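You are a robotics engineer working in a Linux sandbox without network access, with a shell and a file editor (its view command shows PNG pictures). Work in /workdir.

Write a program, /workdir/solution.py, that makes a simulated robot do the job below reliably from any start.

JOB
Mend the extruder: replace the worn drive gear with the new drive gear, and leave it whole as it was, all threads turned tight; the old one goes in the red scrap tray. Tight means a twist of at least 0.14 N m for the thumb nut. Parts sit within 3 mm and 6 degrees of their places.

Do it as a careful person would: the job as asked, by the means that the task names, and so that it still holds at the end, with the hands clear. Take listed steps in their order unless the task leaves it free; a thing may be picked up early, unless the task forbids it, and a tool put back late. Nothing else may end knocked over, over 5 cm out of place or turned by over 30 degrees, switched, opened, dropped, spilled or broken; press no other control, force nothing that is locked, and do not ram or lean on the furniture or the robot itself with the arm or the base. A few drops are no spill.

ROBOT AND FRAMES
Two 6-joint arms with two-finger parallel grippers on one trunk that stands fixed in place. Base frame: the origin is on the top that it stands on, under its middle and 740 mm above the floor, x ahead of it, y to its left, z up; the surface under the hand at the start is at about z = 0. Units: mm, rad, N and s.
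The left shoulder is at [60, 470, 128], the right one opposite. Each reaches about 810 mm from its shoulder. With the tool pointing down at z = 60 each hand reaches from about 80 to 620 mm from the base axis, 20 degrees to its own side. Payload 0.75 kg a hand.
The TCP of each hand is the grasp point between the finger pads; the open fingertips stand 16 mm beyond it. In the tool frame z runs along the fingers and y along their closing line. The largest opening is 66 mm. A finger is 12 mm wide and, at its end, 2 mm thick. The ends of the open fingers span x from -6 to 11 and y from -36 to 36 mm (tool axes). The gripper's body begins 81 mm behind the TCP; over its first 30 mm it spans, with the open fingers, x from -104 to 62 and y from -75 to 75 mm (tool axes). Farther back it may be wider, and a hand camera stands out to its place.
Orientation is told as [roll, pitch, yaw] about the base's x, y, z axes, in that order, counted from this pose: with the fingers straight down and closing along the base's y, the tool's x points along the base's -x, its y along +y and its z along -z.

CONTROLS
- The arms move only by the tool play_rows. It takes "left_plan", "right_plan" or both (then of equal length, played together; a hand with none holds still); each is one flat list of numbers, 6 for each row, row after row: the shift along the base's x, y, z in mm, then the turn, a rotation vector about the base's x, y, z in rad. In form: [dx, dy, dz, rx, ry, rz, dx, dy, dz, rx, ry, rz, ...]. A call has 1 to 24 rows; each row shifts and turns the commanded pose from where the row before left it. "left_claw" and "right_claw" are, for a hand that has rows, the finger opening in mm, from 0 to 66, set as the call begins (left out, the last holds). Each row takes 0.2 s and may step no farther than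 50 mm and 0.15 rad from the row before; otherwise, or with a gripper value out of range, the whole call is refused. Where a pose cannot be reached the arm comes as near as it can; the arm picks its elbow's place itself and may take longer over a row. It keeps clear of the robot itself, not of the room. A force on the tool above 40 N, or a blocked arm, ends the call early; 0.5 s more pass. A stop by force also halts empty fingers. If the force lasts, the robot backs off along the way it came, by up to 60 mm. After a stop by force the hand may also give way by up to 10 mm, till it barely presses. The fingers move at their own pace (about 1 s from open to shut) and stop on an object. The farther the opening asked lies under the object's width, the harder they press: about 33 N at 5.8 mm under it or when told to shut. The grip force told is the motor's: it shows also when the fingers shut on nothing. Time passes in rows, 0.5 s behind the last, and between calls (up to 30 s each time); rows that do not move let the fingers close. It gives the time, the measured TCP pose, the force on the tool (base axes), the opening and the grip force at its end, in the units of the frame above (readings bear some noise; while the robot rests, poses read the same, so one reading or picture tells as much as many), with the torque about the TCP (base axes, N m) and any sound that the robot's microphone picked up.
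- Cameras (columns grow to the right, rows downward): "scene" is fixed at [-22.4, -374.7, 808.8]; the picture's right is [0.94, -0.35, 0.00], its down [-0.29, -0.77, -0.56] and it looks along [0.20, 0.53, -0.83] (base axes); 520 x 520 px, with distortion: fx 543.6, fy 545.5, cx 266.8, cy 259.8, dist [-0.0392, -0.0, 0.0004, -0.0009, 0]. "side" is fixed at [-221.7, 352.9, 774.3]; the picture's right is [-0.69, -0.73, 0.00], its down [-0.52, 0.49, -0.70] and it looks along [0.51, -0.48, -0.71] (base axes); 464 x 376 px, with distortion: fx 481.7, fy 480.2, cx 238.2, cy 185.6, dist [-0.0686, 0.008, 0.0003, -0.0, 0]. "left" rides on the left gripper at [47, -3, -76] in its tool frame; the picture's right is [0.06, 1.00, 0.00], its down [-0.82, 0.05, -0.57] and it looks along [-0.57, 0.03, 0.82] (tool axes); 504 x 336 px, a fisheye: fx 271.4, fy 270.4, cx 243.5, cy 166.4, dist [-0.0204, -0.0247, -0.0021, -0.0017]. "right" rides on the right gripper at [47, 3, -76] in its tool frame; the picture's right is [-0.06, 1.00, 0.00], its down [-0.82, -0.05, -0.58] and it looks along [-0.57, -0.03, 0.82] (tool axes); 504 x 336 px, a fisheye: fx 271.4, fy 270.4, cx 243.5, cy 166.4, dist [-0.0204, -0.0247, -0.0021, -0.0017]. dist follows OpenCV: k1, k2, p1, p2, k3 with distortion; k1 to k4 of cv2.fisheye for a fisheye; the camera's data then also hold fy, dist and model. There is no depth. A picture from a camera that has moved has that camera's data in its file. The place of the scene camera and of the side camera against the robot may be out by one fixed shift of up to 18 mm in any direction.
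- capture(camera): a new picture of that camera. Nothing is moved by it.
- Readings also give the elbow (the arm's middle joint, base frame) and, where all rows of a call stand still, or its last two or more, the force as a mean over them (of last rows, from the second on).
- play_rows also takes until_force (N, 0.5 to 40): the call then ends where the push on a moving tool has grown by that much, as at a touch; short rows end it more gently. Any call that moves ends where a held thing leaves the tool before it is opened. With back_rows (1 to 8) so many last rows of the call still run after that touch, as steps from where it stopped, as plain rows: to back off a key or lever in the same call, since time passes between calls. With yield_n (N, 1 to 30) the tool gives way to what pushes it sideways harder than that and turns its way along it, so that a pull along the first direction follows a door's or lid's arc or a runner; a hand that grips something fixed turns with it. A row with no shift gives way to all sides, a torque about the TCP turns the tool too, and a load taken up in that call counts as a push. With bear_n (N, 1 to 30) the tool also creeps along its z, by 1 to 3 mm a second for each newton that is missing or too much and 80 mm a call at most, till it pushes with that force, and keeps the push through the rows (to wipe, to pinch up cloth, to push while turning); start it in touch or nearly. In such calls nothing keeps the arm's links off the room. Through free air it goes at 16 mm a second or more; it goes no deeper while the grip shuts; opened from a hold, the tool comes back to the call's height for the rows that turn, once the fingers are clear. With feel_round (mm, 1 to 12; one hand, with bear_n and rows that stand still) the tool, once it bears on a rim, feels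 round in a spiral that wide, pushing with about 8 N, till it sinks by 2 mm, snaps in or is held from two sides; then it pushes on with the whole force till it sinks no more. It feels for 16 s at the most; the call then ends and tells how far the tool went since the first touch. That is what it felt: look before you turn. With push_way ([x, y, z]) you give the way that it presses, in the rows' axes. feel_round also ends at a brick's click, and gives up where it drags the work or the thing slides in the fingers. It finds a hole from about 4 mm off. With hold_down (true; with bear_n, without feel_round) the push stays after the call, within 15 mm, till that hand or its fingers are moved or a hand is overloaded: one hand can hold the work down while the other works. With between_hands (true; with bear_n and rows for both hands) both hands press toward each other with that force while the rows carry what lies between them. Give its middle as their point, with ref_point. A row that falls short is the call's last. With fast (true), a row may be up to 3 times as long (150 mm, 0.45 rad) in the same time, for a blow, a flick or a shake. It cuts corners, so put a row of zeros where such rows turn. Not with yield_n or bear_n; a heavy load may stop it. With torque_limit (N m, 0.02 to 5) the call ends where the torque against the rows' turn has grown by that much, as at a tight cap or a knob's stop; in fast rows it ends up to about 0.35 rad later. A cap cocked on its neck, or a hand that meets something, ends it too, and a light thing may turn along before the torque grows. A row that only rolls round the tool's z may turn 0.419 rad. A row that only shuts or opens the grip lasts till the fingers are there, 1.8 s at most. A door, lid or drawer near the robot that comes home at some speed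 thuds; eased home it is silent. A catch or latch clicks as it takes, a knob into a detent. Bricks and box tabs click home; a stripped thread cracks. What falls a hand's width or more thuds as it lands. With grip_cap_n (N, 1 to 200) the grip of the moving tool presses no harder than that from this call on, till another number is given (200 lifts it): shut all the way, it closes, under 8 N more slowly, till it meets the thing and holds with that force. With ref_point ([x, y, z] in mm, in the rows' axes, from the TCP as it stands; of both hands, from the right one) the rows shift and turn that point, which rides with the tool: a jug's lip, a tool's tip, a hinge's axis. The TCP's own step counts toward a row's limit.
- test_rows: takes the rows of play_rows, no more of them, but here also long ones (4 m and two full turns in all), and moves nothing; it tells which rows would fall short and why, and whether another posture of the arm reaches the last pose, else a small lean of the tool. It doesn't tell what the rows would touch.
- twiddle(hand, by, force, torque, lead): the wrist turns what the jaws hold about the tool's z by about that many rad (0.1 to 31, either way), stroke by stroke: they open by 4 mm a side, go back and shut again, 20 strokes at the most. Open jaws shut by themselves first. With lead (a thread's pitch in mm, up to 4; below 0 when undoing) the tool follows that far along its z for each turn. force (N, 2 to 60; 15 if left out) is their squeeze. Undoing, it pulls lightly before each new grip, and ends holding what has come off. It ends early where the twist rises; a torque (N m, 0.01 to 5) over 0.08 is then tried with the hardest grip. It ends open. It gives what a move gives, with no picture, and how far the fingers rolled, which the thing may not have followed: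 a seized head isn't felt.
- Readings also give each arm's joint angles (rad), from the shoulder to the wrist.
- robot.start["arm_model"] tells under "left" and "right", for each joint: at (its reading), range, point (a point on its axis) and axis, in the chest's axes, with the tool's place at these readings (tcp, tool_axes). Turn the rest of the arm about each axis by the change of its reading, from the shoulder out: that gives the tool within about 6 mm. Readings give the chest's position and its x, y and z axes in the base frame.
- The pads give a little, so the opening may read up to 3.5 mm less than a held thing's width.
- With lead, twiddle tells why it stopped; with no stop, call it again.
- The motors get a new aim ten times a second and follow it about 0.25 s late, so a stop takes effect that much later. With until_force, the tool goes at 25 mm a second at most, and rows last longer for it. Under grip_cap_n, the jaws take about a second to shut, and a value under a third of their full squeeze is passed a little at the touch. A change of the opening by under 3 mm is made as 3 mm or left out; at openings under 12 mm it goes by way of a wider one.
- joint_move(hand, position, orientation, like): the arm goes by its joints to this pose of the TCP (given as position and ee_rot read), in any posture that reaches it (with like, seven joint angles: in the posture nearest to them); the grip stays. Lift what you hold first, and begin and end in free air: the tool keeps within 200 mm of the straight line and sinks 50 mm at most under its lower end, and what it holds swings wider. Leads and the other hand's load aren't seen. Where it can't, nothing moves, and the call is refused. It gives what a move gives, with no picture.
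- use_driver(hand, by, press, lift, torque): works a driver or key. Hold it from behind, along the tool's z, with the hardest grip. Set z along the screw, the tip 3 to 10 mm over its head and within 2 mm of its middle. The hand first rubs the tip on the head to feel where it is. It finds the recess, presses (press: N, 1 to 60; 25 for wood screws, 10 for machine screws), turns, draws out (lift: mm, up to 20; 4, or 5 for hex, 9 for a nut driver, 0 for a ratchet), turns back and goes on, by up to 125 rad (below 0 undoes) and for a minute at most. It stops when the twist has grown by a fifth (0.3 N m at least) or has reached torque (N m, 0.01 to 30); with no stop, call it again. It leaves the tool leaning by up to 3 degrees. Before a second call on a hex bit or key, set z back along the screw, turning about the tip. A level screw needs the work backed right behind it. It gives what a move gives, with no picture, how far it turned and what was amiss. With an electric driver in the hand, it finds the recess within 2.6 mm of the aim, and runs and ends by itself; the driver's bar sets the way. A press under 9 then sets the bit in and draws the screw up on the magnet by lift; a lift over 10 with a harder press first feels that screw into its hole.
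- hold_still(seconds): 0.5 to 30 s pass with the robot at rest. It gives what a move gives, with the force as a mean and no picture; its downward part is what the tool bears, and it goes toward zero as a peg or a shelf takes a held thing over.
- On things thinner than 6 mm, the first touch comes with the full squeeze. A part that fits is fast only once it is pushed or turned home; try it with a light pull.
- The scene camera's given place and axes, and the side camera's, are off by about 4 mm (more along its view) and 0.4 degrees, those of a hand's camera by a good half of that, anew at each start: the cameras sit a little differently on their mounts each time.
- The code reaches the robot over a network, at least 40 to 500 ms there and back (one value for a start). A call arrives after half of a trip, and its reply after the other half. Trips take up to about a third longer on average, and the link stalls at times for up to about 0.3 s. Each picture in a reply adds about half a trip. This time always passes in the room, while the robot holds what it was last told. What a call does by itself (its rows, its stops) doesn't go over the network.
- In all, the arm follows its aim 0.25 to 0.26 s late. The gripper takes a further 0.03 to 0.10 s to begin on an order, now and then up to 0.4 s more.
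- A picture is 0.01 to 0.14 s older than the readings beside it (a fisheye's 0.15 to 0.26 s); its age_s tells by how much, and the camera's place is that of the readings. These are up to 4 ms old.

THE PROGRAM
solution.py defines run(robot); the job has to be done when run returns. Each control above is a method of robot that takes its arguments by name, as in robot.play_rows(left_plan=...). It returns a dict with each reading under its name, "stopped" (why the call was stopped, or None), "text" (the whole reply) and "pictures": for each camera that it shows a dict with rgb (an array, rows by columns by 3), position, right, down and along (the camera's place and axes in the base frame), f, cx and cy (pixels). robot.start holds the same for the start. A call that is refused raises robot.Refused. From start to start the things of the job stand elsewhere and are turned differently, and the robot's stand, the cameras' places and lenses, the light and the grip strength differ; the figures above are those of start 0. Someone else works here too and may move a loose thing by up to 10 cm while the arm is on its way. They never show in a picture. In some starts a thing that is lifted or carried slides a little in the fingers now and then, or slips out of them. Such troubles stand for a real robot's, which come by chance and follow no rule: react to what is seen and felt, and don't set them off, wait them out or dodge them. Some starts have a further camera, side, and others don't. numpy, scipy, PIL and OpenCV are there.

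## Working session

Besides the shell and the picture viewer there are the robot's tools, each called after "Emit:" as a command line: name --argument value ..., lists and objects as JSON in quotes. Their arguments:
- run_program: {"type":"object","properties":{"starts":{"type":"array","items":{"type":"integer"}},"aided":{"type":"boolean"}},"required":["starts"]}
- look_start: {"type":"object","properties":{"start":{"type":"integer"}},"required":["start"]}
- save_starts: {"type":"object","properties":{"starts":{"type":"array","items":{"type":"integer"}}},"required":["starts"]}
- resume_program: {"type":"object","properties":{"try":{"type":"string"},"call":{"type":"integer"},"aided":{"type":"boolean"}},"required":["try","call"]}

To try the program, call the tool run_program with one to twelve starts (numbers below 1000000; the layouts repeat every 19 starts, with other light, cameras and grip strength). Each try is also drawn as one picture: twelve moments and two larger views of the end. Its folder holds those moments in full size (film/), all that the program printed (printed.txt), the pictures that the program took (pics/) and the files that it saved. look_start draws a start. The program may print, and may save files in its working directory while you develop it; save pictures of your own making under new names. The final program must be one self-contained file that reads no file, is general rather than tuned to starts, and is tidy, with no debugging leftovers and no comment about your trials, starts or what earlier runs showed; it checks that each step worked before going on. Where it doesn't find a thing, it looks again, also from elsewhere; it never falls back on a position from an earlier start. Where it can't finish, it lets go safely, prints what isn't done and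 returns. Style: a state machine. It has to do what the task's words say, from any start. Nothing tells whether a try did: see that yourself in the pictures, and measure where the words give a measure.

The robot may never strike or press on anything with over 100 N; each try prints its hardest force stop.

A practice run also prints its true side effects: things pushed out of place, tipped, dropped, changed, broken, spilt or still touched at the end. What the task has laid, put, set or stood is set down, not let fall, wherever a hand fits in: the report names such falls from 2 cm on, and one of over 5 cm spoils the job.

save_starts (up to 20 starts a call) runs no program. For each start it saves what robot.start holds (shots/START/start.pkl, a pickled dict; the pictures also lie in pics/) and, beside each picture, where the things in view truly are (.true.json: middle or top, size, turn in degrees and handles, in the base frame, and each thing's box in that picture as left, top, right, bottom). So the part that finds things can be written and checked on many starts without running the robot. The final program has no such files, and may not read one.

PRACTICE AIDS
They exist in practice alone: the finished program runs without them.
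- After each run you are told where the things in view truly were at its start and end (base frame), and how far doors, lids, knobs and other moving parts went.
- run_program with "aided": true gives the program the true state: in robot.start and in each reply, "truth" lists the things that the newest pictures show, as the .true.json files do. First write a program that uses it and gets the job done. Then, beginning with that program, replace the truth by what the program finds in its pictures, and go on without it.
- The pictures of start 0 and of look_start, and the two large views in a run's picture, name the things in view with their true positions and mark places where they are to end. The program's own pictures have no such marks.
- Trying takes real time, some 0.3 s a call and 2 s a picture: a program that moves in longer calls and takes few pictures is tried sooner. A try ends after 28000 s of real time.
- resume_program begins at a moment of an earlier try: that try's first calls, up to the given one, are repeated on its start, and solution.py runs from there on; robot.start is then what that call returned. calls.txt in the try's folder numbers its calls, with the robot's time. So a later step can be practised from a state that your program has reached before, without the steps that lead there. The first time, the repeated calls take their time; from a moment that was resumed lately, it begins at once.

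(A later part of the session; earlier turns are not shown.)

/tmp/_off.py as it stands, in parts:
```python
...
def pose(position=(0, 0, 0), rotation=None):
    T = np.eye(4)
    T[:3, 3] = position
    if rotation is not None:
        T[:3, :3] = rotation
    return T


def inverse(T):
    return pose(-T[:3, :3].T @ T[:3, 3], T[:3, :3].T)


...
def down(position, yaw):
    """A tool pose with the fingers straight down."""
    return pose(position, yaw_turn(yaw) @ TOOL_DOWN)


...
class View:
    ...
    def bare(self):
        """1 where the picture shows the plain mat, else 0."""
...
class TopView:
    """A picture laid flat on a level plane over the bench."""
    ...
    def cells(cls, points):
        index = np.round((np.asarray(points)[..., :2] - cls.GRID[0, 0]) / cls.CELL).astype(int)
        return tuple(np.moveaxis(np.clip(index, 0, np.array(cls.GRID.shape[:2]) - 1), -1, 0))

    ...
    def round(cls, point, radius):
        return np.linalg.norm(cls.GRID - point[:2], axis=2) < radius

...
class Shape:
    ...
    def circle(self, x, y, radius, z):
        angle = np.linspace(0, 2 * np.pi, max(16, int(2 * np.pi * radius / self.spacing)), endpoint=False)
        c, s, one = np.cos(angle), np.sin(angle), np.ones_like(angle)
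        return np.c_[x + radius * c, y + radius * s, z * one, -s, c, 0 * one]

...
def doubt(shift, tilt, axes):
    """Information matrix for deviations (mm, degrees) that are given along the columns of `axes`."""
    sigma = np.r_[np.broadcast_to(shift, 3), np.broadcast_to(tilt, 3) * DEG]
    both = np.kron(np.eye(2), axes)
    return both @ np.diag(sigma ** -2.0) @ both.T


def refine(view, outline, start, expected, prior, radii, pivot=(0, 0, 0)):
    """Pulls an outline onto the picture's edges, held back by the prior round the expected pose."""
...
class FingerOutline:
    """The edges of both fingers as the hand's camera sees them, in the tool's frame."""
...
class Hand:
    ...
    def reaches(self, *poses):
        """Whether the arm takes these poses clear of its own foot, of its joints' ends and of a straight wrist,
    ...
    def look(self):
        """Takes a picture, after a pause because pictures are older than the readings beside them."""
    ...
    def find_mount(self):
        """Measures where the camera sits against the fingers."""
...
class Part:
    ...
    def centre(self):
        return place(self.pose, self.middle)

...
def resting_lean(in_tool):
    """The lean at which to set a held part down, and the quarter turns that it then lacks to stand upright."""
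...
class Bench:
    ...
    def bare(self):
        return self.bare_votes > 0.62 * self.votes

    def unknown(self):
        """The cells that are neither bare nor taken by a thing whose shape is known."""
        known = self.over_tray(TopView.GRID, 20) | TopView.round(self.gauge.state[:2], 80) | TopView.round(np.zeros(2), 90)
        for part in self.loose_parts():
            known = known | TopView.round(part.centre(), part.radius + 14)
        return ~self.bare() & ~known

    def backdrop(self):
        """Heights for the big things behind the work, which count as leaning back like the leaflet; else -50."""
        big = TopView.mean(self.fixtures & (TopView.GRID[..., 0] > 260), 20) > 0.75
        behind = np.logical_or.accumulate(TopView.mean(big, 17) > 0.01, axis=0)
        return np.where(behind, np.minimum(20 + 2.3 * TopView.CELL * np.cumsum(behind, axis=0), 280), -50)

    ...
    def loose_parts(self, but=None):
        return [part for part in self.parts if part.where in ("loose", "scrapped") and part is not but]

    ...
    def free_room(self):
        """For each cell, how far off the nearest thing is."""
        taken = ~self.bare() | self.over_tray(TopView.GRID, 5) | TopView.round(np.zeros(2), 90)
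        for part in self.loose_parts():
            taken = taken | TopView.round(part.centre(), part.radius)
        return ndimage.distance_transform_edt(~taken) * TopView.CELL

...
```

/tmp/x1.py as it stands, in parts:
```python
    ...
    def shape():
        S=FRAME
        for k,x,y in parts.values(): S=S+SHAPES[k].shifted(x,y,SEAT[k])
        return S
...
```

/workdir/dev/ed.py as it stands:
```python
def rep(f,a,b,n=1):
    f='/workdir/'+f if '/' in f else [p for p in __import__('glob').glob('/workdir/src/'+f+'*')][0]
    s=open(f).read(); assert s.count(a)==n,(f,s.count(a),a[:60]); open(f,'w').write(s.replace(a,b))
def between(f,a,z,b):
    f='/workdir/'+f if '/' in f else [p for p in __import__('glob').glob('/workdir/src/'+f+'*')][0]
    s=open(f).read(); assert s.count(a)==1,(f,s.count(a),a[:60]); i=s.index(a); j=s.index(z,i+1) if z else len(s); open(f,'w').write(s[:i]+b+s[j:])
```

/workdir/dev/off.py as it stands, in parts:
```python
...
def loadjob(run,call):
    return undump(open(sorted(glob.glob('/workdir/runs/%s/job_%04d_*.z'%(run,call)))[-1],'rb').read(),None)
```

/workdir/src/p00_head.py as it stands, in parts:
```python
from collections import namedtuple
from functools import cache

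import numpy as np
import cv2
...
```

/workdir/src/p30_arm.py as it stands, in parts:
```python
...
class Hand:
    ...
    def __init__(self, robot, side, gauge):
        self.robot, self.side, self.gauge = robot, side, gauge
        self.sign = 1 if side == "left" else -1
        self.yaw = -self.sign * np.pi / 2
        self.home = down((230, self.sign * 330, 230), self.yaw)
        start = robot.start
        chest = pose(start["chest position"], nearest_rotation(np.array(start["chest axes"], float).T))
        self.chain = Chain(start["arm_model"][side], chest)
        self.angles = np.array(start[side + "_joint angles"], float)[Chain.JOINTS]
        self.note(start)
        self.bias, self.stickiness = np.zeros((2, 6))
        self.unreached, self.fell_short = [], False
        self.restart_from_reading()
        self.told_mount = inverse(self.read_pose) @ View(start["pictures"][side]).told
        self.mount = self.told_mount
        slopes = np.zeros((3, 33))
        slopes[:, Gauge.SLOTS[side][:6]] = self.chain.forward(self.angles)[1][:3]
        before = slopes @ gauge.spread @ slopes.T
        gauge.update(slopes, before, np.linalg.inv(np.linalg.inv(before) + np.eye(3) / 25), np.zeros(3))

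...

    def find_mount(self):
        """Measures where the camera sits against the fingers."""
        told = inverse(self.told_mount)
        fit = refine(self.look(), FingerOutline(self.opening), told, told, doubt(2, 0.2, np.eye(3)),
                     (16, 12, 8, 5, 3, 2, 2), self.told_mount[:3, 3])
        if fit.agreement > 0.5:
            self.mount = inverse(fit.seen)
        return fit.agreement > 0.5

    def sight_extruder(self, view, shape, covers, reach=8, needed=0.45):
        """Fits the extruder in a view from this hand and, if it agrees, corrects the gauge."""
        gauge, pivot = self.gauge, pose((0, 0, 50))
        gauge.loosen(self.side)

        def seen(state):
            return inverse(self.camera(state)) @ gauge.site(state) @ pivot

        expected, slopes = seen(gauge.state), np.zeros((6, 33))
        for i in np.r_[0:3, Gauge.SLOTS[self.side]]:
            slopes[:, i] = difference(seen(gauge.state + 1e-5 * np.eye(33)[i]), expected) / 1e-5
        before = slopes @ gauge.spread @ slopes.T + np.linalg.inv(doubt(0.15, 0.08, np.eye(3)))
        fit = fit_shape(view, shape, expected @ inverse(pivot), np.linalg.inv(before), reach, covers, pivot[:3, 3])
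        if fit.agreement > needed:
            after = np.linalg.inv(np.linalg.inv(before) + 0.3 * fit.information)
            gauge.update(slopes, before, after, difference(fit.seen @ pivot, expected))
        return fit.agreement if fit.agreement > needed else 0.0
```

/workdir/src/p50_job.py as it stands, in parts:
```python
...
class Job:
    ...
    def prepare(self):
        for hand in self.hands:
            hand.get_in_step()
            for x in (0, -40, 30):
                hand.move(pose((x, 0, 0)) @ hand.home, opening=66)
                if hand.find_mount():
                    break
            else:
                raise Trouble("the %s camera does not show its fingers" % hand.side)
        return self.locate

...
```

```bash
cd /workdir; cat dev/z_dev.py dev/build.sh dev/off.py dev/ed.py dev/resume.sh dev/lg.sh dev/states.sh dev/x_drop.py dev/t_mount.py; cat /tmp/q.py; ls runs | tail -30
```

```text
# ---------------------------------------------------------------- development hooks (not in the final file)
import pickle, time, inspect, os, re
np.set_printoptions(suppress=True, linewidth=220, precision=2)
_LOG = open('log.txt', 'w') if os.environ.get('NOLOG') is None else open('/dev/null', 'w')
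_N = {'call': 0, 'pic': 0, 'fit': 0, 't': 0}
_STOP = [1e9]
class Halt(BaseException): pass
def say(*a): print('[%d %.0f]' % (_N['call'], _N['t']), *a, file=_LOG, flush=True)
def six(d): return np.r_[d[:3], d[3:] / DEG]
class Spy:
    def __init__(s, r): s.r = r; s.start = r.start; s.Refused = r.Refused; s.truth = None
    def __getattr__(s, n):
        f = getattr(s.r, n)
        def g(**k):
            rep = f(**k); _N['call'] += 1; _N['t'] = rep.get('t', _N['t'])
            if n == 'hold_still': pass
            if n == 'capture':
                _N['pic'] += 1; s.truth = rep.get('truth')
                for p in rep['pictures'].values(): p['id'] = _N['call']; p['truth'] = s.truth
            if rep.get('stopped'): say('STOPPED', rep['stopped'])
            for line in rep.get('text', '').split('\n'):
                if any(w in line for w in ('sound', 'heard', 'click', 'thud', 'crack', 'short', 'slid')): say('TEXT', line[:200])
            return rep
        return g
_vi = View.__init__
def _vinit(s, p):
    _vi(s, p); s.picture = p; s.saved = False
View.__init__ = _vinit
def keep(view):
    if not view.saved:
        p = dict(view.picture); p['rgb'] = cv2.imencode('.png', np.asarray(p['rgb'], np.uint8))[1]
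        pickle.dump(p, open('v%04d.pkl' % p.get('id', 0), 'wb')); view.saved = True
_fs = fit_shape
def fit_shape(view, shape, expected, prior, reach=0, covers=(), pivot=(0, 0, 0)):
    fit = _fs(view, shape, expected, prior, reach, covers, pivot)
    if _N.get('quiet'): return fit
    keep(view); _N['fit'] += 1
    name = ([k for k, v in SHAPES.items() if v is shape] + ['frame' if len(shape.boxes) > 6 else 'other'])[0]
    sh = lambda s: ('S', s.boxes, s.rods, s.marks, s.spacing) if isinstance(s, Shape) else ('H', s.planes)
    pickle.dump((view.picture.get('id', 0), name, sh(shape), expected, prior, reach, [(sh(c), w) for c, w in covers], pivot, fit.seen, fit.agreement), open('fits.pkl', 'ab'))
    say('  fit', _N['fit'], name, 'ag %.2f n %d' % (fit.agreement, fit.count), 'moved', six(difference(fit.seen @ pose(pivot), expected @ pose(pivot))).round(1))
    return fit
_mv = Hand.move
def _move(s, *t, **k):
    _mv(s, *t, **k); say('  move', s.side[0], inspect.stack()[1].function, t[-1][:3, 3].round(1), 'miss', six(s.miss(t[-1])).round(1), 'F', s.force, 'op', s.opening)
Hand.move = _move
_gr = Hand.grip
def _grip(s, o):
    _gr(s, o); say('  grip', o, '->', s.opening, s.squeeze, 'F', s.force)
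Hand.grip = _grip
_ro = Hand.roll
def _roll(s, a, *b, **k):
    q = s.wrist(); _ro(s, a, *b, **k); say('  roll %.2f got %.2f' % (a, s.wrist() - q), k, 'at', s.tool()[:3, 3].round(1), 'F', s.force, 'M', s.moment, 'op', s.opening)
Hand.roll = _roll
import zlib, copy, io
class _P(pickle.Pickler):
    def persistent_id(s, o):
        if isinstance(o, type) and o.__name__ in ('Job', 'Hand', 'Gauge', 'Chain', 'Part', 'Bench', 'Shape'): return o.__name__
        if isinstance(o, Spy): return 'robot'
        for k, v in SHAPES.items():
            if o is v: return 'shape ' + k
def dump(job, name):
    b = job.bench; v = b.bare_votes, b.votes
    try:
        b.bare_votes, b.votes = [x.astype(np.float16) for x in v]
        f = io.BytesIO(); _P(f, 2).dump(job)
        open('job_%04d_%s.z' % (_N['call'], name), 'wb').write(zlib.compress(f.getvalue()))
    except Exception as e: say('dump failed', e)
    b.bare_votes, b.votes = v
def undump(data, robot):
    class _U(pickle.Unpickler):
        def persistent_load(s, n): return robot if n == 'robot' else SHAPES[n[6:]] if n.startswith('shape ') else globals()[n]
    job = _U(io.BytesIO(zlib.decompress(data))).load()
    b = job.bench; b.bare_votes, b.votes = b.bare_votes.astype(float), b.votes.astype(float)
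    for h in job.hands: h.__dict__.setdefault('unreached', [])
    if 'fixtures' not in b.__dict__: b.fixtures = b.unknown()
    for p in b.parts: p.__dict__.setdefault('tried', []); p.__dict__.setdefault('span', p.width); p.__dict__.pop('opening', 0); p.colour = Part.KINDS[p.kind][0]; p.__dict__.setdefault('in_doubt', p.kind == 'gear')
    return job
def _state(name):
    f = getattr(Job, name)
    def g(s, *a):
        p = s.part
        if _N['call'] > _STOP[0]: raise Halt()
        say('STATE', name, p and (p.name, p.where))
        if name not in ('recover', 'finish', 'give_up', 'prepare', 'locate', 'survey'): dump(s, name)
        try: return f(s, *a)
        except Exception as e:
            say('TROUBLE', name, type(e).__name__, e); print('T@%d %s: %s' % (_N['call'], name, re.sub('the .* arm was stopped: (stopped in row)?', '', str(e))[:60])); raise
    g.__name__ = name; setattr(Job, name, g)
for _n in 'prepare locate survey search search_tray unscrew lift_off pick_up set_down scrap fit screw_on check_seat inspect recover finish give_up'.split():
    if hasattr(Job, _n): _state(_n)
_ch = Job.check_hold
def _check(s, p, *a):
    _ch(s, p, *a); say('  hold', p.name, p.centre().round(1), 'lean %.1f' % (upright_lean(p.pose) / DEG))
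Job.check_hold = _check
_is = Job.is_seated
def _seated(s, p):
    r = _is(s, p); say('  seated', p.name, r, p.offset); return r
Job.is_seated = _seated
_sh = Hand.seek_hole
def _seek(s):
    a = s.tool()[:3, 3]; _sh(s); say('  seek went', s.tool()[:3, 3] - a, 'F', s.force)
Hand.seek_hole = _seek
_fl = fit_loose
def fit_loose(view, camera, part, T, covers, reach, **k):
    _N['quiet'] = reach < 16
    r = _fl(view, camera, part, T, covers, reach, **k); _N['quiet'] = False; return r
_sp = Bench.spot
def _spot(s, view, camera, covers, part, *a):
    r = _sp(s, view, camera, covers, part, *a); keep(view)
    say('  spot', part.name, a, 'view', view.picture.get('id'), None if r[0] is None else (place(r[0], part.middle).round(1), r[0][:3, 2].round(2)), '%.2f' % r[1]); return r
Bench.spot = _spot
_cs = Job.check_side
def _side(part, signs):
    say('  side', part.name, part.in_doubt, [(bool(a), round(float(b), 2), bool(c)) for a, b, c in signs]); _cs(part, signs)
Job.check_side = staticmethod(_side)
_gi = Job.grip_on
def _gripon(s, hand, part, T):
    if s.robot.truth and not part.is_on_post():
        t = min(s.robot.truth, key=lambda t: np.linalg.norm(np.array(t.get('centre', (1e3, 0, 0))) - place(T, part.middle)))
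        say('  TRUE', t['name'], t['centre'], t.get('tilt'), 'thought', place(T, part.middle).round(1), round(np.degrees(np.arccos(np.clip(T[2, 2], -1, 1)))))
    _gi(s, hand, part, T)
Job.grip_on = _gripon
_fi = Job.finish
def _finish(s):
    _fi(s)
    T = {}
    for n in ('scene', 'side', 'left', 'right'):
        if n in s.robot.start['pictures']:
            for t in s.robot.capture(camera=n).get('truth') or []: T[t['name'], tuple(t.get('centre', ()))] = t
    bad = [(t['name'], t['tilt']) for t in T.values() if t.get('tilt', 0) > 3 and any(w in t['name'] for w in ('new', 'sink', 'fan', 'nut'))]
    if bad: print('TILTED', bad)
_finish.__name__ = 'finish'; Job.finish = _finish
_run = run
def run(robot):
    try:
        if 'RESUME' in globals():
            import base64
            _N['call'] = RESUME[0]; job = undump(base64.b64decode(RESUME[2]), Spy(robot)); job.prepare = getattr(job, RESUME[1])
            _STOP[0] = RESUME[3]; job.run()
        else: _run(Spy(robot))
    except Halt: pass
    except Exception:
        import traceback; t = traceback.format_exc(); say(t); print('CRASH', ' | '.join(l.strip() for l in t.strip().split('\n')[-5:] if '~~' not in l and '^^' not in l)[-330:])
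#!/bin/bash
# build.sh [dev|final] [extra file]
cd /workdir
if [ "$1" = final ]; then cat src/p[0-9]*.py > solution.py; else cat src/p[0-9]*.py $2 dev/z_dev.py > solution.py; fi
NOLOG=1 python3 -c "import solution" && wc -l solution.py
"""offline: load a dumped Job"""
import os,sys,glob,runpy
os.environ['NOLOG']='1'
_s=''.join(open(f).read() for f in sorted(glob.glob('/workdir/src/p[0-9]*.py')))+open('/workdir/dev/z_dev.py').read()
open('/tmp/_off.py','w').write(_s); exec(compile(_s,'/tmp/_off.py','exec'),globals())
def loadjob(run,call):
    return undump(open(sorted(glob.glob('/workdir/runs/%s/job_%04d_*.z'%(run,call)))[-1],'rb').read(),None)
def rep(f,a,b,n=1):
    f='/workdir/'+f if '/' in f else [p for p in __import__('glob').glob('/workdir/src/'+f+'*')][0]
    s=open(f).read(); assert s.count(a)==n,(f,s.count(a),a[:60]); open(f,'w').write(s.replace(a,b))
def between(f,a,z,b):
    f='/workdir/'+f if '/' in f else [p for p in __import__('glob').glob('/workdir/src/'+f+'*')][0]
    s=open(f).read(); assert s.count(a)==1,(f,s.count(a),a[:60]); i=s.index(a); j=s.index(z,i+1) if z else len(s); open(f,'w').write(s[:i]+b+s[j:])
#!/bin/bash
# resume.sh run call [calls to run] [extra]: builds solution.py to go on from the state dumped at that call
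cd /workdir; f=$(ls runs/$1/job_$(printf %04d $2)_*.z | tail -1); n=${f##*job_????_}; n=${n%.z}
echo "RESUME = ($2, '$n', '$(base64 -w0 $f)', $2 + ${3:-100000})" > /tmp/_resume.py; [ -n "$4" ] && cat $4 >> /tmp/_resume.py
dev/build.sh dev /tmp/_resume.py; echo $f
#!/bin/bash
# lg.sh run_start from to
awk -v a=$2 -v b=$3 '{c=substr($1,2)+0; if ($1 ~ /^\[/ && c>=a && c<=b) print}' /workdir/runs/$1/log.txt | sed -e 's/\[ */[/g' -e 's/  */ /g' -e 's/ \]/]/g' -e 's/\([0-9]\)\. /\1 /g' -e 's/\([0-9]\)\.\]/\1]/g' -e 's/ [0-9]*\] / /' -e 's/^\[//' | cut -c1-${W:-150}
#!/bin/bash
grep -E "STATE|DROP [a-z]" /workdir/runs/$1/log.txt | grep -v TROUBLE | awk -v a=${2:-0} -v b=${3:-99999} '{c=substr($1,2)+0; if(c>=a&&c<=b){$1="";$2="";printf "%d:%s ", c, $0}}' | sed -e "s/[(),']//g" -e 's/thumb //g' -e 's/STATE//g' -e 's/  */ /g' -e 's/: /:/g'; echo

import inspect as _insp
_DROP = {'rng': None, 'job': None, 'left': None, 'n': 0}
_ji = Job.__init__
def _jinit(s, robot):
    _ji(s, robot); _DROP['job'] = s; _DROP['rng'] = np.random.default_rng(int(abs(robot.start['left_position'][0] * 1e3 + robot.start['right_position'][1] * 10)))
Job.__init__ = _jinit; Job.MOST_TROUBLES = 40; Job.MOST_STEPS = 500
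_pl = Hand.play
def _play(s, commands, opening=None, **o):
    job, rng = _DROP['job'], _DROP['rng']; part = job and job.held_by(s)
    names = [f.function for f in _insp.stack()[1:5]]
    if part and 'travel' in names and len(commands) > 8 and _DROP['n'] < DROPS and rng.random() < CHANCE:
        m = int(len(commands) * rng.uniform(*WHEN)); m = min(max(m, 1), len(commands) - 3); _DROP['n'] += 1
        _pl(s, commands[:m]); _pl(s, commands[m:m + 3], min(66, s.opening + 14)); s.restart_from_reading(); s.grip(0)
        s.stopped = 'DROP ' + part.name; say('DROP', part.name, s.tool()[:3, 3]); return
    _pl(s, commands, opening, **o)
Hand.play = _play
_rc = Job.recover
def _recover(s):
    if len(s.troubles) > 3 and len(set(s.troubles[-4:])) == 1: print('HALT'); raise Halt()
    return _rc(s)
Job.recover = _recover
import sys,json; sys.path.insert(0,'/workdir/dev')
import off; from off import *
def loadpic(f):
    p=json.load(open(f[:-3]+'json')); p['rgb']=cv2.imread(f)[...,::-1].copy(); return p
def draw(v,seen,o,col,im,S=2):
    for u in v.project(place(seen,o.edges[:,:3])): cv2.circle(im,tuple(int(x) for x in (u+.5)*S),1,col,-1)
if __name__=='__main__':
    j=undump(open(sorted(glob.glob('runs/027_start28/job_*.z'))[0],'rb').read(),None); h=j.hands[1]; print(six(difference(h.mount,h.told_mount)), six(difference(j.hands[0].mount,j.hands[0].told_mount)))
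    ims=[]
    for f in sorted(glob.glob('runs/027_start28/pics/0[0-3]*_right.png'))[:7]:
        v=View(loadpic(f)); told=inverse(h.told_mount); o=FingerOutline(66)
        fit=refine(v,o,told,told,doubt(2,0.2,np.eye(3)),(16,12,8,5,3,2,2),h.told_mount[:3,3]); print(f,round(fit.agreement,2),six(difference(inverse(fit.seen),h.told_mount)))
        im=cv2.resize(v.rgb.astype(np.uint8),None,fx=2,fy=2,interpolation=cv2.INTER_CUBIC); draw(v,told,o,(255,0,0),im); draw(v,fit.seen,o,(0,255,0),im); ims.append(im[160:560])
    cv2.imwrite('/tmp/v.png',np.vstack([ims[1],ims[6]])[...,::-1])
import sys; sys.path.insert(0,'/workdir/dev')
from t_mount import *
import itertools,time
rows=[]; seen=set()
for d in sorted(glob.glob('runs/02*')+glob.glob('runs/01[59]*'),reverse=True):
    fs=sorted(glob.glob(d+'/job_*.z')); s=d.split('start')[1]
    if not fs or s in seen: continue
    seen.add(s); j=undump(open(fs[0],'rb').read(),None)
    for h in j.hands:
        f=[f for f in sorted(glob.glob(d+'/pics/0[0-3]?_%s.png'%h.side)) if '000_' not in f][0]
        v=View(loadpic(f)); told=inverse(h.told_mount); o=FingerOutline(66); pr=doubt(2.5,0.25,np.eye(3)); t0=time.time()
        old=refine(v,o,told,told,pr,(16,12,8,5,3,2,2),h.told_mount[:3,3])
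        F=[refine(v,o,pose(sh)@told,told,pr,(12,8,5,3,2,2),h.told_mount[:3,3]) for sh in itertools.product((0,-4,4),(0,-3,3,-6,6),(0,-4,4))]
        b=max(F,key=lambda f:f.agreement); n=sum(np.linalg.norm(difference(f.seen,b.seen)[:3])<.4 for f in F)
        rows.append((s,h.side[0],round(old.agreement,2),round(b.agreement,2),n,six(difference(inverse(b.seen),h.told_mount)).round(1),round(np.linalg.norm(difference(old.seen,b.seen)[:3]),1)))
print(len(rows),time.time()-t0)
for r in sorted(rows,key=lambda r:r[2])[:10]: print(*r)
print('differ',[(r[0],r[1],float(r[6])) for r in rows if r[6]>.4]); print('least best',sorted(float(r[3]) for r in rows)[:8]); print(np.std([r[5] for r in rows],axis=0),np.abs([r[5] for r in rows]).max(axis=0))
j=undump(open(sorted(glob.glob('runs/027_start28/job_*.z'))[0],'rb').read(),None); h=j.hands[1]; ims=[]
for f in ('011','000'):
    v=View(loadpic('runs/027_start28/pics/%s_right.png'%f)); told=inverse(h.told_mount)
    F=[refine(v,o,pose(sh)@told,told,pr,(12,8,5,3,2,2),h.told_mount[:3,3]) for sh in itertools.product((0,-4,4),(0,-3,3,-6,6),(0,-4,4))]
    b=max(F,key=lambda f:f.agreement); print(sorted(round(float(f.agreement),2) for f in F)[::-1][:12],six(difference(inverse(b.seen),h.told_mount)))
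    im=cv2.resize(v.rgb.astype(np.uint8),None,fx=2,fy=2,interpolation=cv2.INTER_CUBIC); draw(v,b.seen,o,(0,255,0),im); ims.append(im[160:560])
cv2.imwrite('/tmp/v.png',np.vstack(ims)[...,::-1])
021_start2
021_start3
021_start8
021_start9
022_start9
023_start14
024_start21
024_start22
024_start26
024_start29
024_start30
024_start35
025_start10
025_start14
026_start21
026_start22
026_start24
026_start25
026_start26
026_start30
026_start31
026_start35
027_start23
027_start25
027_start26
027_start27
027_start28
027_start31
027_start32
027_start37
```

```bash
cd /workdir; export OMP_NUM_THREADS=1; sed -i "s/    if not fs or s in seen: continue/    if not fs or s in seen or not glob.glob(d+'\/pics\/0[0-3][1-9]_left.png') or not glob.glob(d+'\/pics\/0[0-3][1-9]_right.png'): continue/" /tmp/q.py; time python3 /tmp/q.py
```

```text
46 0.6178243160247803
28 r 0.42 0.94 5 [ 3.6 -2.  -6.5 -0.  -0.   0.2] 6.8
17 r 0.7 0.98 13 [ 4.3  3.1 -2.8 -0.   0.   0.1] 9.2
18 r 0.85 0.86 35 [ 0.1  1.1  0.4 -0.  -0.1  0. ] 0.0
24 l 0.9 0.9 45 [ 0.1  0.8 -0.4 -0.2  0.  -0. ] 0.0
37 r 0.91 0.91 36 [ 2.4 -0.5 -3.6 -0.1 -0.   0.1] 0.0
24 r 0.92 0.92 45 [-1.1 -0.9  2.1 -0.1 -0.   0.2] 0.0
21 r 0.92 0.93 31 [-2.2 -2.5  1.3  0.1  0.  -0. ] 0.0
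37 l 0.93 0.93 45 [ 0.2  1.3 -0.6 -0.   0.  -0. ] 0.0
28 l 0.93 0.93 38 [ 1.2 -0.4  2.3 -0.   0.  -0.1] 0.0
26 r 0.93 0.93 45 [-0.3 -1.8  1.2  0.1 -0.1 -0.1] 0.0
differ [('28', 'r', 6.8), ('17', 'r', 9.2)]
least best [0.86, 0.9, 0.91, 0.92, 0.93, 0.93, 0.93, 0.93]
[1.78 1.6  2.14 0.11 0.04 0.11] [4.3 3.5 6.5 0.2 0.1 0.3]
[0.94, 0.94, 0.94, 0.94, 0.94, 0.7, 0.7, 0.7, 0.7, 0.7, 0.7, 0.7] [ 3.64 -2.02 -6.51 -0.01 -0.01  0.17]
[0.97, 0.97, 0.97, 0.68, 0.68, 0.68, 0.68, 0.68, 0.68, 0.67, 0.67, 0.67] [ 3.64 -2.   -6.52 -0.01 -0.02  0.18]
real	0m40.256s
user	0m39.892s
sys	0m0.180s
```

View /tmp/v.png

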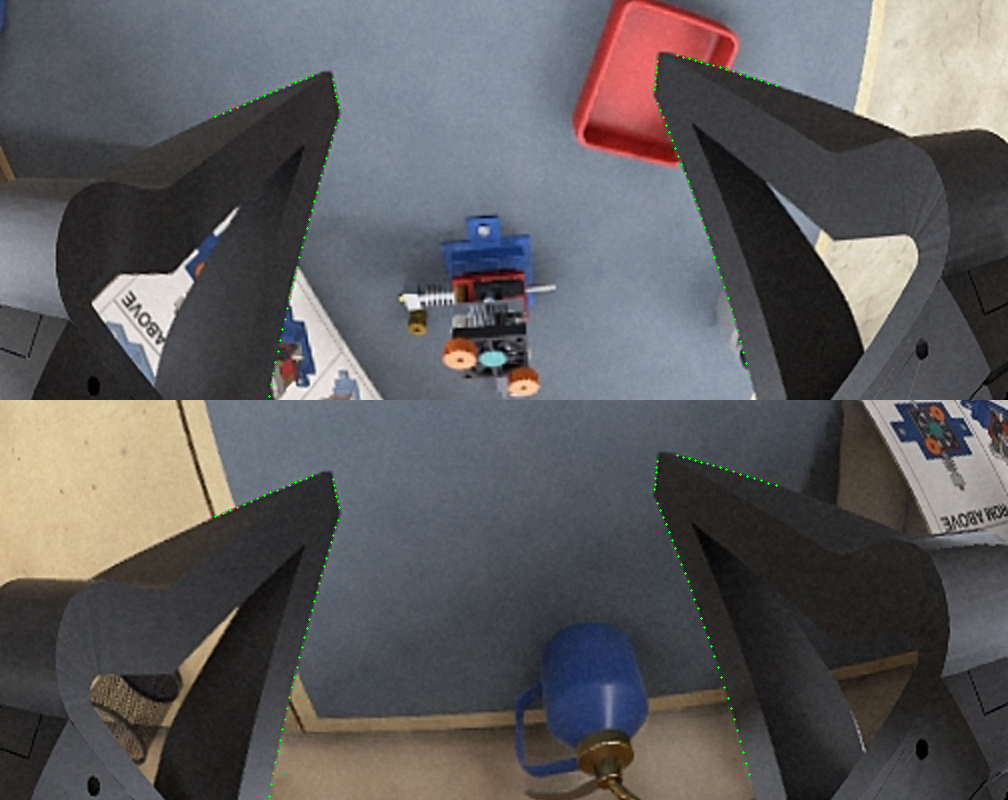

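```bash
cd /workdir; export OMP_NUM_THREADS=1; cat > /tmp/e.py <<'EOF'
import sys; sys.path.insert(0,'/workdir/dev')
from ed import *
between('p30','    def find_mount(self):','    def sight_extruder','''    def find_mount(self):
        """Measures where the camera sits against the fingers; gives how well the best view so far agrees."""
        view, outline, told = self.look(), FingerOutline(self.opening), inverse(self.told_mount)
        for shift in product((0, -4, 4, -8, 8), (0, -3, 3, -6, 6), (0, -4, 4, -8, 8)):
            fit = refine(view, outline, pose(shift) @ told, told, doubt(2.5, 0.25, np.eye(3)),
                         (12, 8, 5, 3, 2, 2), self.told_mount[:3, 3])
            if fit.agreement > self.mount_agreement + 0.01:
                self.mount, self.mount_agreement = inverse(fit.seen), fit.agreement
        return self.mount_agreement

''')
rep('p30','        self.mount = self.told_mount\n','        self.mount, self.mount_agreement = self.told_mount, 0.0\n')
rep('p00','from functools import cache\n','from functools import cache\nfrom itertools import product\n')
rep('p50','''                if hand.find_mount():
                    break
            else:
                raise''','''                if hand.find_mount() > 0.85:
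                    break
            if hand.mount_agreement < 0.6:
                raise''')
EOF
python3 /tmp/e.py; for r in 027_start37 027_start27; do dev/states.sh $r; grep TROUBLE runs/$r/log.txt | cut -c1-160; tail -3 runs/$r/printed.txt; done
```

```text
0:prepare None 9:locate None 27:survey None 58:unscrew nut fitted 142:set_down nut held 159:unscrew nut fitted 245:set_down nut held 249:DROP nut [195.28 214.82 138.31] 249:recover nut held 252:search nut lost 255:lift_off fan fitted 276:set_down fan held 290:lift_off spacer fitted 314:set_down spacer held 330:lift_off spacer fitted 352:set_down spacer held 367:lift_off heat sink fitted 390:set_down heat sink held 390:recover heat sink held 392:set_down heat sink held 392:recover heat sink held 394:set_down heat sink held 394:recover heat sink held 396:set_down heat sink held 396:recover heat sink held 
[249 375] TROUBLE set_down Trouble the left arm was stopped: DROP thumb nut
[390 560] TROUBLE set_down Trouble there is no free spot for the heat sink
[392 575] TROUBLE set_down Trouble there is no free spot for the heat sink
[394 591] TROUBLE set_down Trouble there is no free spot for the heat sink
[396 604] TROUBLE set_down Trouble there is no free spot for the heat sink
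T@394 set_down: there is no free spot for the heat sink
T@396 set_down: there is no free spot for the heat sink
HALT
0:prepare None 9:locate None 27:survey None 58:unscrew nut fitted 204:set_down nut held 221:unscrew nut fitted 311:set_down nut held 327:lift_off fan fitted 351:set_down fan held 366:lift_off spacer fitted 386:set_down spacer held 402:lift_off spacer fitted 429:set_down spacer held 444:lift_off heat sink fitted 468:set_down heat sink held 487:lift_off worn gear fitted 487:recover worn gear fitted 491:lift_off worn gear fitted 509:set_down worn gear held 525:pick_up worn gear loose 545:scrap worn gear held 548:DROP worn gear [193.2 -76.19 137.61] 548:recover worn gear held 551:search worn gear lost 554:pick_up worn gear loose 572:scrap worn gear held 589:pick_up new gear loose 613:fit new gear held 616:DROP new gear [161.97 23.69 136.24] 616:recover new gear held 619:search new gear lost 622:pick_up new gear loose 640:fit new gear held 671:check_seat new gear askew 673:pick_up heat sink loose 673:recover heat sink loose 677:pick_up heat sink loose 677:recover heat sink loose 680:pick_up heat sink loose 700:set_down heat sink held 703:DROP heat sink [124.56 -72.48 139.96] 703:recover heat sink held 706:search heat sink lost 709:pick_up heat sink loose 710:recover heat sink loose 713:pick_up heat sink loose 734:set_down heat sink held 749:pick_up heat sink loose 768:set_down heat sink held 783:pick_up heat sink loose 802:set_down heat sink held 817:pick_up heat sink loose 840:set_down heat sink held 854:pick_up heat sink loose 873:set_down heat sink held 888:pick_up heat sink loose 907:set_down heat sink held 922:pick_up heat sink loose 941:fit heat sink held 944:DROP heat sink [157. 25.87 138.18] 944:recover heat sink held 947:search heat sink lost 959:pick_up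 heat sink loose 970:recover heat sink loose 975:pick_up heat sink loose 996:set_down heat sink held 996:recover heat sink held 1002:set_down heat sink held 1002:recover heat sink held 1004:set_down heat sink held 1004:recover heat sink held 1006:set_down heat sink held 1006:recover heat sink held 
[487 725] TROUBLE lift_off Trouble a pose is out of the left arm's reach
[548 829] TROUBLE scrap Trouble the right arm was stopped: DROP worn gear
[616 945] TROUBLE fit Trouble the left arm was stopped: DROP new gear
[673 1023] TROUBLE pick_up Trouble a pose is out of the left arm's reach
[677 1031] TROUBLE pick_up Trouble a pose is out of the left arm's reach
[703 1073] TROUBLE set_down Trouble the right arm was stopped: DROP heat sink
[710 1088] TROUBLE pick_up Trouble a pose is out of the left arm's reach
[944 1424] TROUBLE fit Trouble the left arm was stopped: DROP heat sink
[970 1501] TROUBLE pick_up Trouble the heat sink lies the other way up
[996 1550] TROUBLE set_down Trouble there is no free spot for the heat sink
[1002 1565] TROUBLE set_down Trouble there is no free spot for the heat sink
[1004 1570] TROUBLE set_down Trouble there is no free spot for the heat sink
[1006 1574] TROUBLE set_down Trouble there is no free spot for the heat sink
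T@1004 set_down: there is no free spot for the heat sink
T@1006 set_down: there is no free spot for the heat sink
HALT
```

```bash
cd /workdir; export OMP_NUM_THREADS=1; cat > /tmp/q.py <<'EOF'
import sys; sys.path.insert(0,'/workdir/dev')
from off import *
def mapimg(j,S=2):
    b=j.bench; im=np.zeros(TopView.GRID.shape[:2]+(3,),np.uint8); im[b.bare()]=(90,110,130); im[b.unknown()]=(200,60,60)
    im[(b.backdrop()>0)]//=2; im[(b.backdrop()>0),1]+=60
    room=b.free_room()
    im[room>35.4+8]=(120,170,120); im[room>35.4+16]=(120,220,120)
    h=j.worker
    im=cv2.resize(im,None,fx=S,fy=S,interpolation=cv2.INTER_NEAREST)
    def px(p): c=TopView.cells(p); return int(c[1]*S),int(c[0]*S)
    for p in b.loose_parts(): cv2.circle(im,px(p.centre()),int(p.radius/2*S),(255,255,0),1)
    cv2.circle(im,px(j.gauge.state[:2]),30,(0,0,255),1); cv2.circle(im,px(np.zeros(2)),23*S,(255,255,255),1)
    for h in j.hands:
        for x in range(100,340,12):
            for y in range(-336,340,12):
                if h is j.worker and h.reaches(down((x,y,138),h.yaw),down((x,y,18),h.yaw)): cv2.circle(im,px(np.array([x,y])),1,(0,0,0),-1)
    return im[::-1,::-1]
if __name__=='__main__':
    ims=[]
    for run,c in (('027_start37',390),('027_start27',996)):
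        j=loadjob(run,c); print(j.worker.side,j.part.hand.side,j.gauge.state[:3],[(p.name,p.centre().round()) for p in j.bench.loose_parts()],j.bench.tray[:2,3], np.degrees(resting_lean(j.part.pose)[0]),resting_lean(j.part.pose)[1])
        ims.append(mapimg(j)[120:])
    cv2.imwrite('/tmp/v.png',np.vstack(ims)[...,::-1])
EOF
cp /tmp/q.py dev/t_map.py; python3 /tmp/q.py
```

```text
left left [152.66  78.18   0.  ] [('new gear', array([229.,  25.,   8.])), ('spacer', array([220., 188.,   6.])), ('spacer', array([232., -42.,   6.])), ('fan', array([219., 308.,   7.])), ('thumb nut', array([206.,  -2.,   6.])), ('thumb nut', array([220., 225.,   7.]))] [ 138.72 -126.55] -0.9691801827667887 0
left right [157.21  30.09  -0.02] [('worn gear', array([ 199., -202.,   13.])), ('spacer', array([149., 274.,   6.])), ('spacer', array([233., 163.,   5.])), ('fan', array([257., 308.,   5.])), ('thumb nut', array([196., 260.,   7.])), ('thumb nut', array([221., 212.,   6.]))] [ 200.21 -202.92] 51.56019231540547 1
```

View /tmp/v.png

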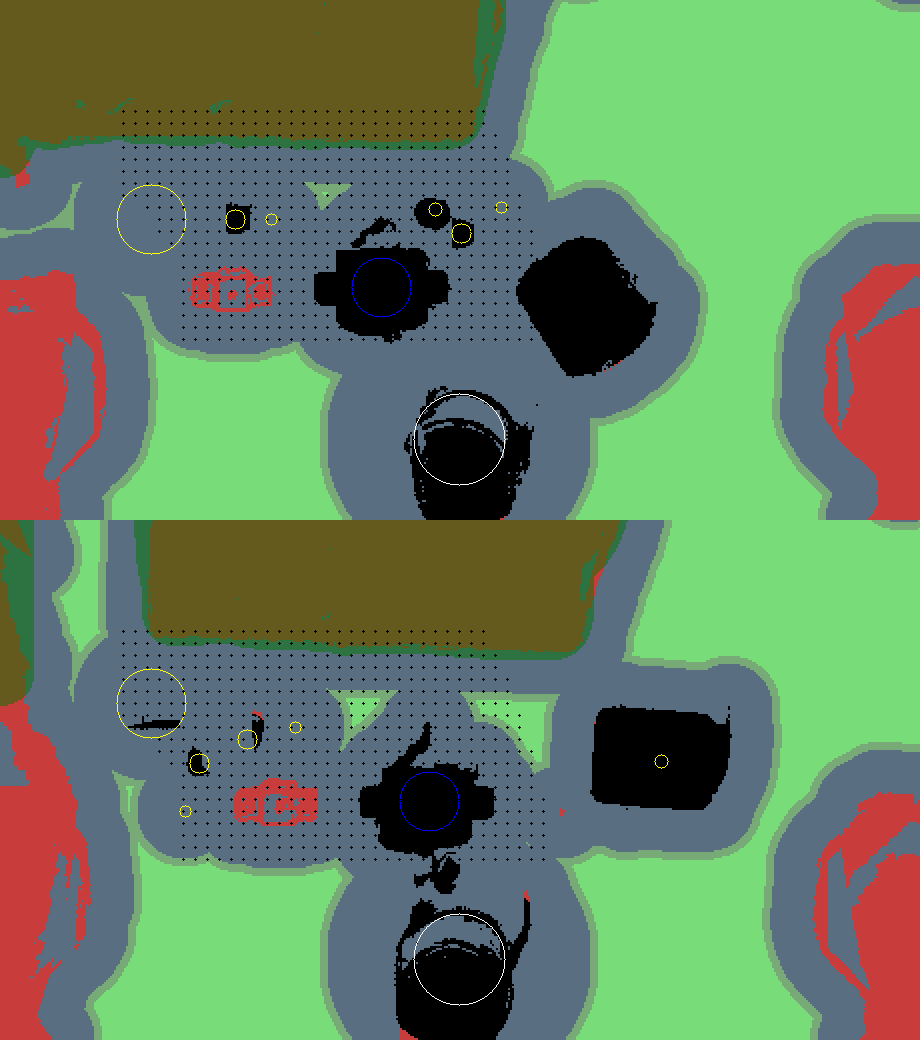

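```bash
cd /workdir; export OMP_NUM_THREADS=1; ls runs/027_start37/pics | head -40 | tr '\n' ' '; python3 - <<'EOF'
import cv2,numpy as np,glob
a=cv2.imread('runs/027_start37/pics/000_scene.png'); fs=sorted(glob.glob('runs/027_start37/pics/0[3-5]?_left.png'))[:4]; print(fs)
b=[cv2.imread(f) for f in fs[1:3]]
im=np.zeros((672,1024,3),np.uint8); im[:520,:520]=a; im[:336,520:]=b[0]; im[336:,520:]=b[1]; cv2.imwrite('/tmp/v.png',im)
EOF
```

```text
000_left.json 000_left.png 000_right.json 000_right.png 000_scene.json 000_scene.png 000_side.json 000_side.png 005_left.json 005_left.png 011_right.json 011_right.png 012_scene.json 012_scene.png 013_side.json 013_side.png 016_left.json 016_left.png 021_right.json 021_right.png 026_left.json 026_left.png 029_left.json 029_left.png 032_left.json 032_left.png 035_left.json 035_left.png 039_left.json 039_left.png 042_left.json 042_left.png 046_left.json 046_left.png 051_right.json 051_right.png 055_right.json 055_right.png 058_right.json 058_right.png ['runs/027_start37/pics/032_left.png', 'runs/027_start37/pics/035_left.png', 'runs/027_start37/pics/039_left.png', 'runs/027_start37/pics/042_left.png']
```

View /tmp/v.png

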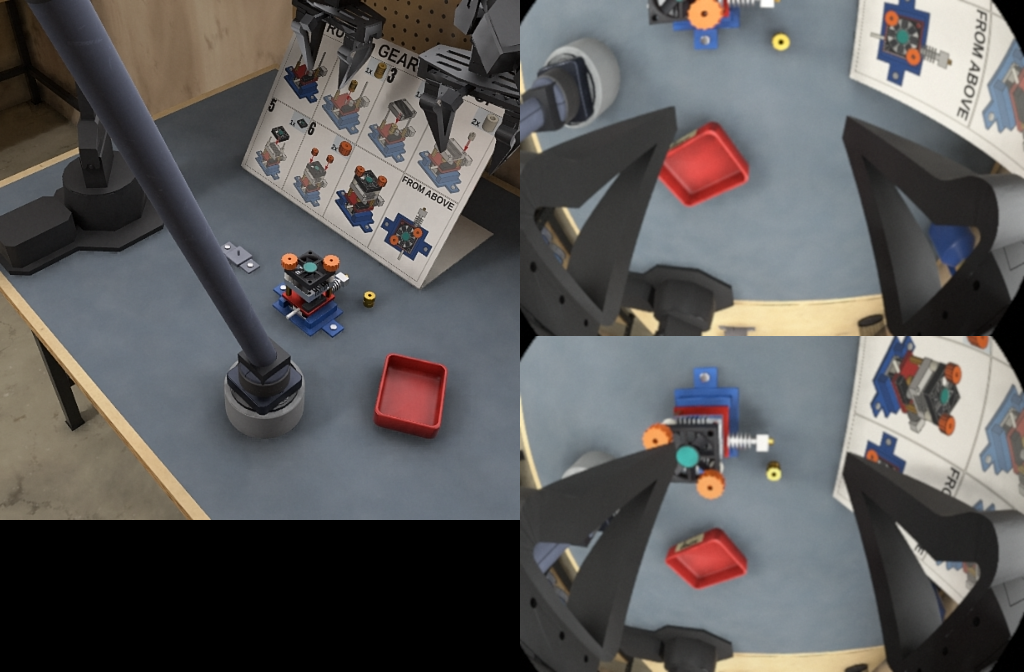

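```bash
cd /workdir; export OMP_NUM_THREADS=1; W=130 dev/lg.sh 027_start27 468 495 | grep -v fit; W=130 dev/lg.sh 027_start27 668 690| grep -v fit;  W=130 dev/lg.sh 027_start27 705 716| grep -v fit
```

```text
468 hold heat sink [2.4 0 11.9] lean -0.5
468 STATE set_down ('heat sink', 'held')
469 move l travel [124 -78.5 118] miss [0.3 -0.5 1.5 0 -0.1 0.4] F [0.9 -8 0.7] op 49.0
471 hold heat sink [2.4 0.1 11.9] lean -0.6
472 move l let_down [124 -78.5 32] miss [0.5 0.3 2.1 -0.3 -0.2 0.3] F [0.2 -1.5 0.6] op 49.0
474 hold heat sink [2.4 0 11.9] lean -0.6
475 move l let_down [124 -78.4 23.2] miss [-0.3 0.6 -2 0.1 0.3 -0.4] F [0.7 -5.9 -0.9] op 49.0
476 move l feel [124 -78.4 23.7] miss [0.7 -0.3 1 0 -0.1 -0.5] F [-0.2 -5 -1.6] op 49.0
477 move l feel [124 -78.4 22.3] miss [-0.6 0.4 -1.1 0.1 0.2 -0.4] F [-0.4 6.1 -1.1] op 49.0
478 move l feel [124 -78.4 20.8] miss [0.6 -1.7 1.9 -0.2 0 -0.5] F [-0.1 -2.7 0.1] op 49.0
479 move l feel [124 -78.4 19.4] miss [0.5 -1.3 0.1 -0.1 0 -0.2] F [-1.1 2.6 -0.2] op 49.0
480 move l feel [124 -78.4 17.9] miss [0.5 -1.3 -1.3 -0.1 0 -0.2] F [-0.3 4.5 -0.3] op 49.0
481 move l feel [124 -78.4 16.5] miss [0.3 -0.2 -2.6 0.1 0 -0.2] F [-1.5 3.6 0] op 49.0
482 move l feel [124 -78.4 15] miss [0.1 1.5 -3.1 0.6 0.1 -0.2] F [0.2 -1.7 0.3] op 49.0
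483 move l feel [124 -78.4 13.5] miss [0.2 0.4 -4.2 0.6 0.1 -0.1] F [-0.2 0.2 3] op 49.0
484 move l feel [124 -78.4 12.1] miss [0.2 0.6 -5.6 0.4 0.1 -0.2] F [-1.9 6.3 3.6] op 49.0
486 grip 65.1 -> 65.0 0.1 F [-0.3 -2.7 -1.4]
487 move l lift [123.9 -79.8 52.9] miss [0.1 -0.8 -1.6 0.1 0.1 -0.5] F [0.9 0.5 -2.1] op 65.0
487 TROUBLE lift_off Trouble a pose is out of the left arm's reach
489 grip 65.0 -> 65.0 0.0 F [1 -5 0.4]
490 move l lift [124.4 -79.2 138] miss [-1 -2.2 -8.1 0.9 0.4 0.1] F [-0.3 4.5 -2] op 65.0
492 move l travel [158.3 27.8 128] miss [1.9 -1.4 0.6 -0.2 -0 0.4] F [0.4 0 1.3] op 25.1
495 move l lift_off [158.3 27.8 71.2] miss [-2 0.8 -0.6 -0 0.1 -0.4] F [-0.7 -0.4 1.8] op 25.1
669 hold new gear [2.9 0.1 15.4] lean 1.1
670 grip 24.5 -> 24.7 0.1 F [0.5 0.5 -0.6]
671 move l lift [159.8 27.8 83.7] miss [-0.7 0.7 -0.7 -0.1 0.1 -0.3] F [-0.6 0.8 -2.1] op 25.1
671 STATE check_seat ('new gear', 'askew')
673 seated new gear True [0 -0 0]
673 STATE pick_up ('heat sink', 'loose')
673 TROUBLE pick_up Trouble a pose is out of the left arm's reach
673 STATE recover ('heat sink', 'loose')
675 grip 57.1 -> 57.0 0.0 F [-0.8 0.8 0]
676 move l lift [160 27.2 138] miss [-0.1 -0.1 -1.5 -0.2 -0.2 -0.1] F [0 0.4 -1.2] op 57.0
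677 STATE pick_up ('heat sink', 'loose')
677 TROUBLE pick_up Trouble a pose is out of the left arm's reach
677 STATE recover ('heat sink', 'loose')
679 grip 57.1 -> 57.0 0.0 F [0.7 -0.9 0]
680 STATE pick_up ('heat sink', 'loose')
681 move l travel [230 330 230] miss [-0.6 0.7 -1 -0.1 0.2 -0.3] F [1.1 -2.5 1.1] op 57.0
682 move r travel [123.9 -99.4 115.7] miss [-0.6 3 0.3 0.4 0.1 0] F [0.1 0.5 0.2] op 65.0
685 move r pick_up [124.2 -87.1 58.9] miss [0.7 -1 1.2 0.2 -0.1 0.1] F [0.9 0.8 0.7] op 65.0
688 move r pick_up [124.2 -80.2 31.3] miss [-0.2 0.8 0.2 -0.2 -0 -0.1] F [1.1 0.6 1.5] op 65.0
690 side heat sink False [(True, 3.84, False), (True, 5.69, False)]
705 grip 57.1 -> 57.4 0.1 F [-0.6 -0.2 -0.4]
706 STATE search ('heat sink', 'lost')
707 move r travel [165 -73.8 170] miss [-0.4 -0.2 -1 -0.2 -0 0.1] F [-1 -1.4 -1] op 66.1
709 spot heat sink () view 709 (array([122.3, -75.9, 6]), array([0., 0., 1])) 0.92
709 STATE pick_up ('heat sink', 'loose')
710 move r travel [230 -330 230] miss [1.7 0.6 -0.2 0.1 0.2 -0.2] F [0.2 1.6 0.5] op 66.1
710 TROUBLE pick_up Trouble a pose is out of the left arm's reach
710 STATE recover ('heat sink', 'loose')
712 grip 57.1 -> 57.0 0.0 F [-0.7 0.1 -1.7]
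713 STATE pick_up ('heat sink', 'loose')
714 move l travel [230 330 230] miss [0.4 0.4 -0.2 0 -0.1 0] F [-1.6 0.4 -0.5] op 57.0
715 move r travel [122.3 -98.5 116.3] miss [-1.2 -1 -0 0 -0.1 0.1] F [0.2 0 1.1] op 66.1
```

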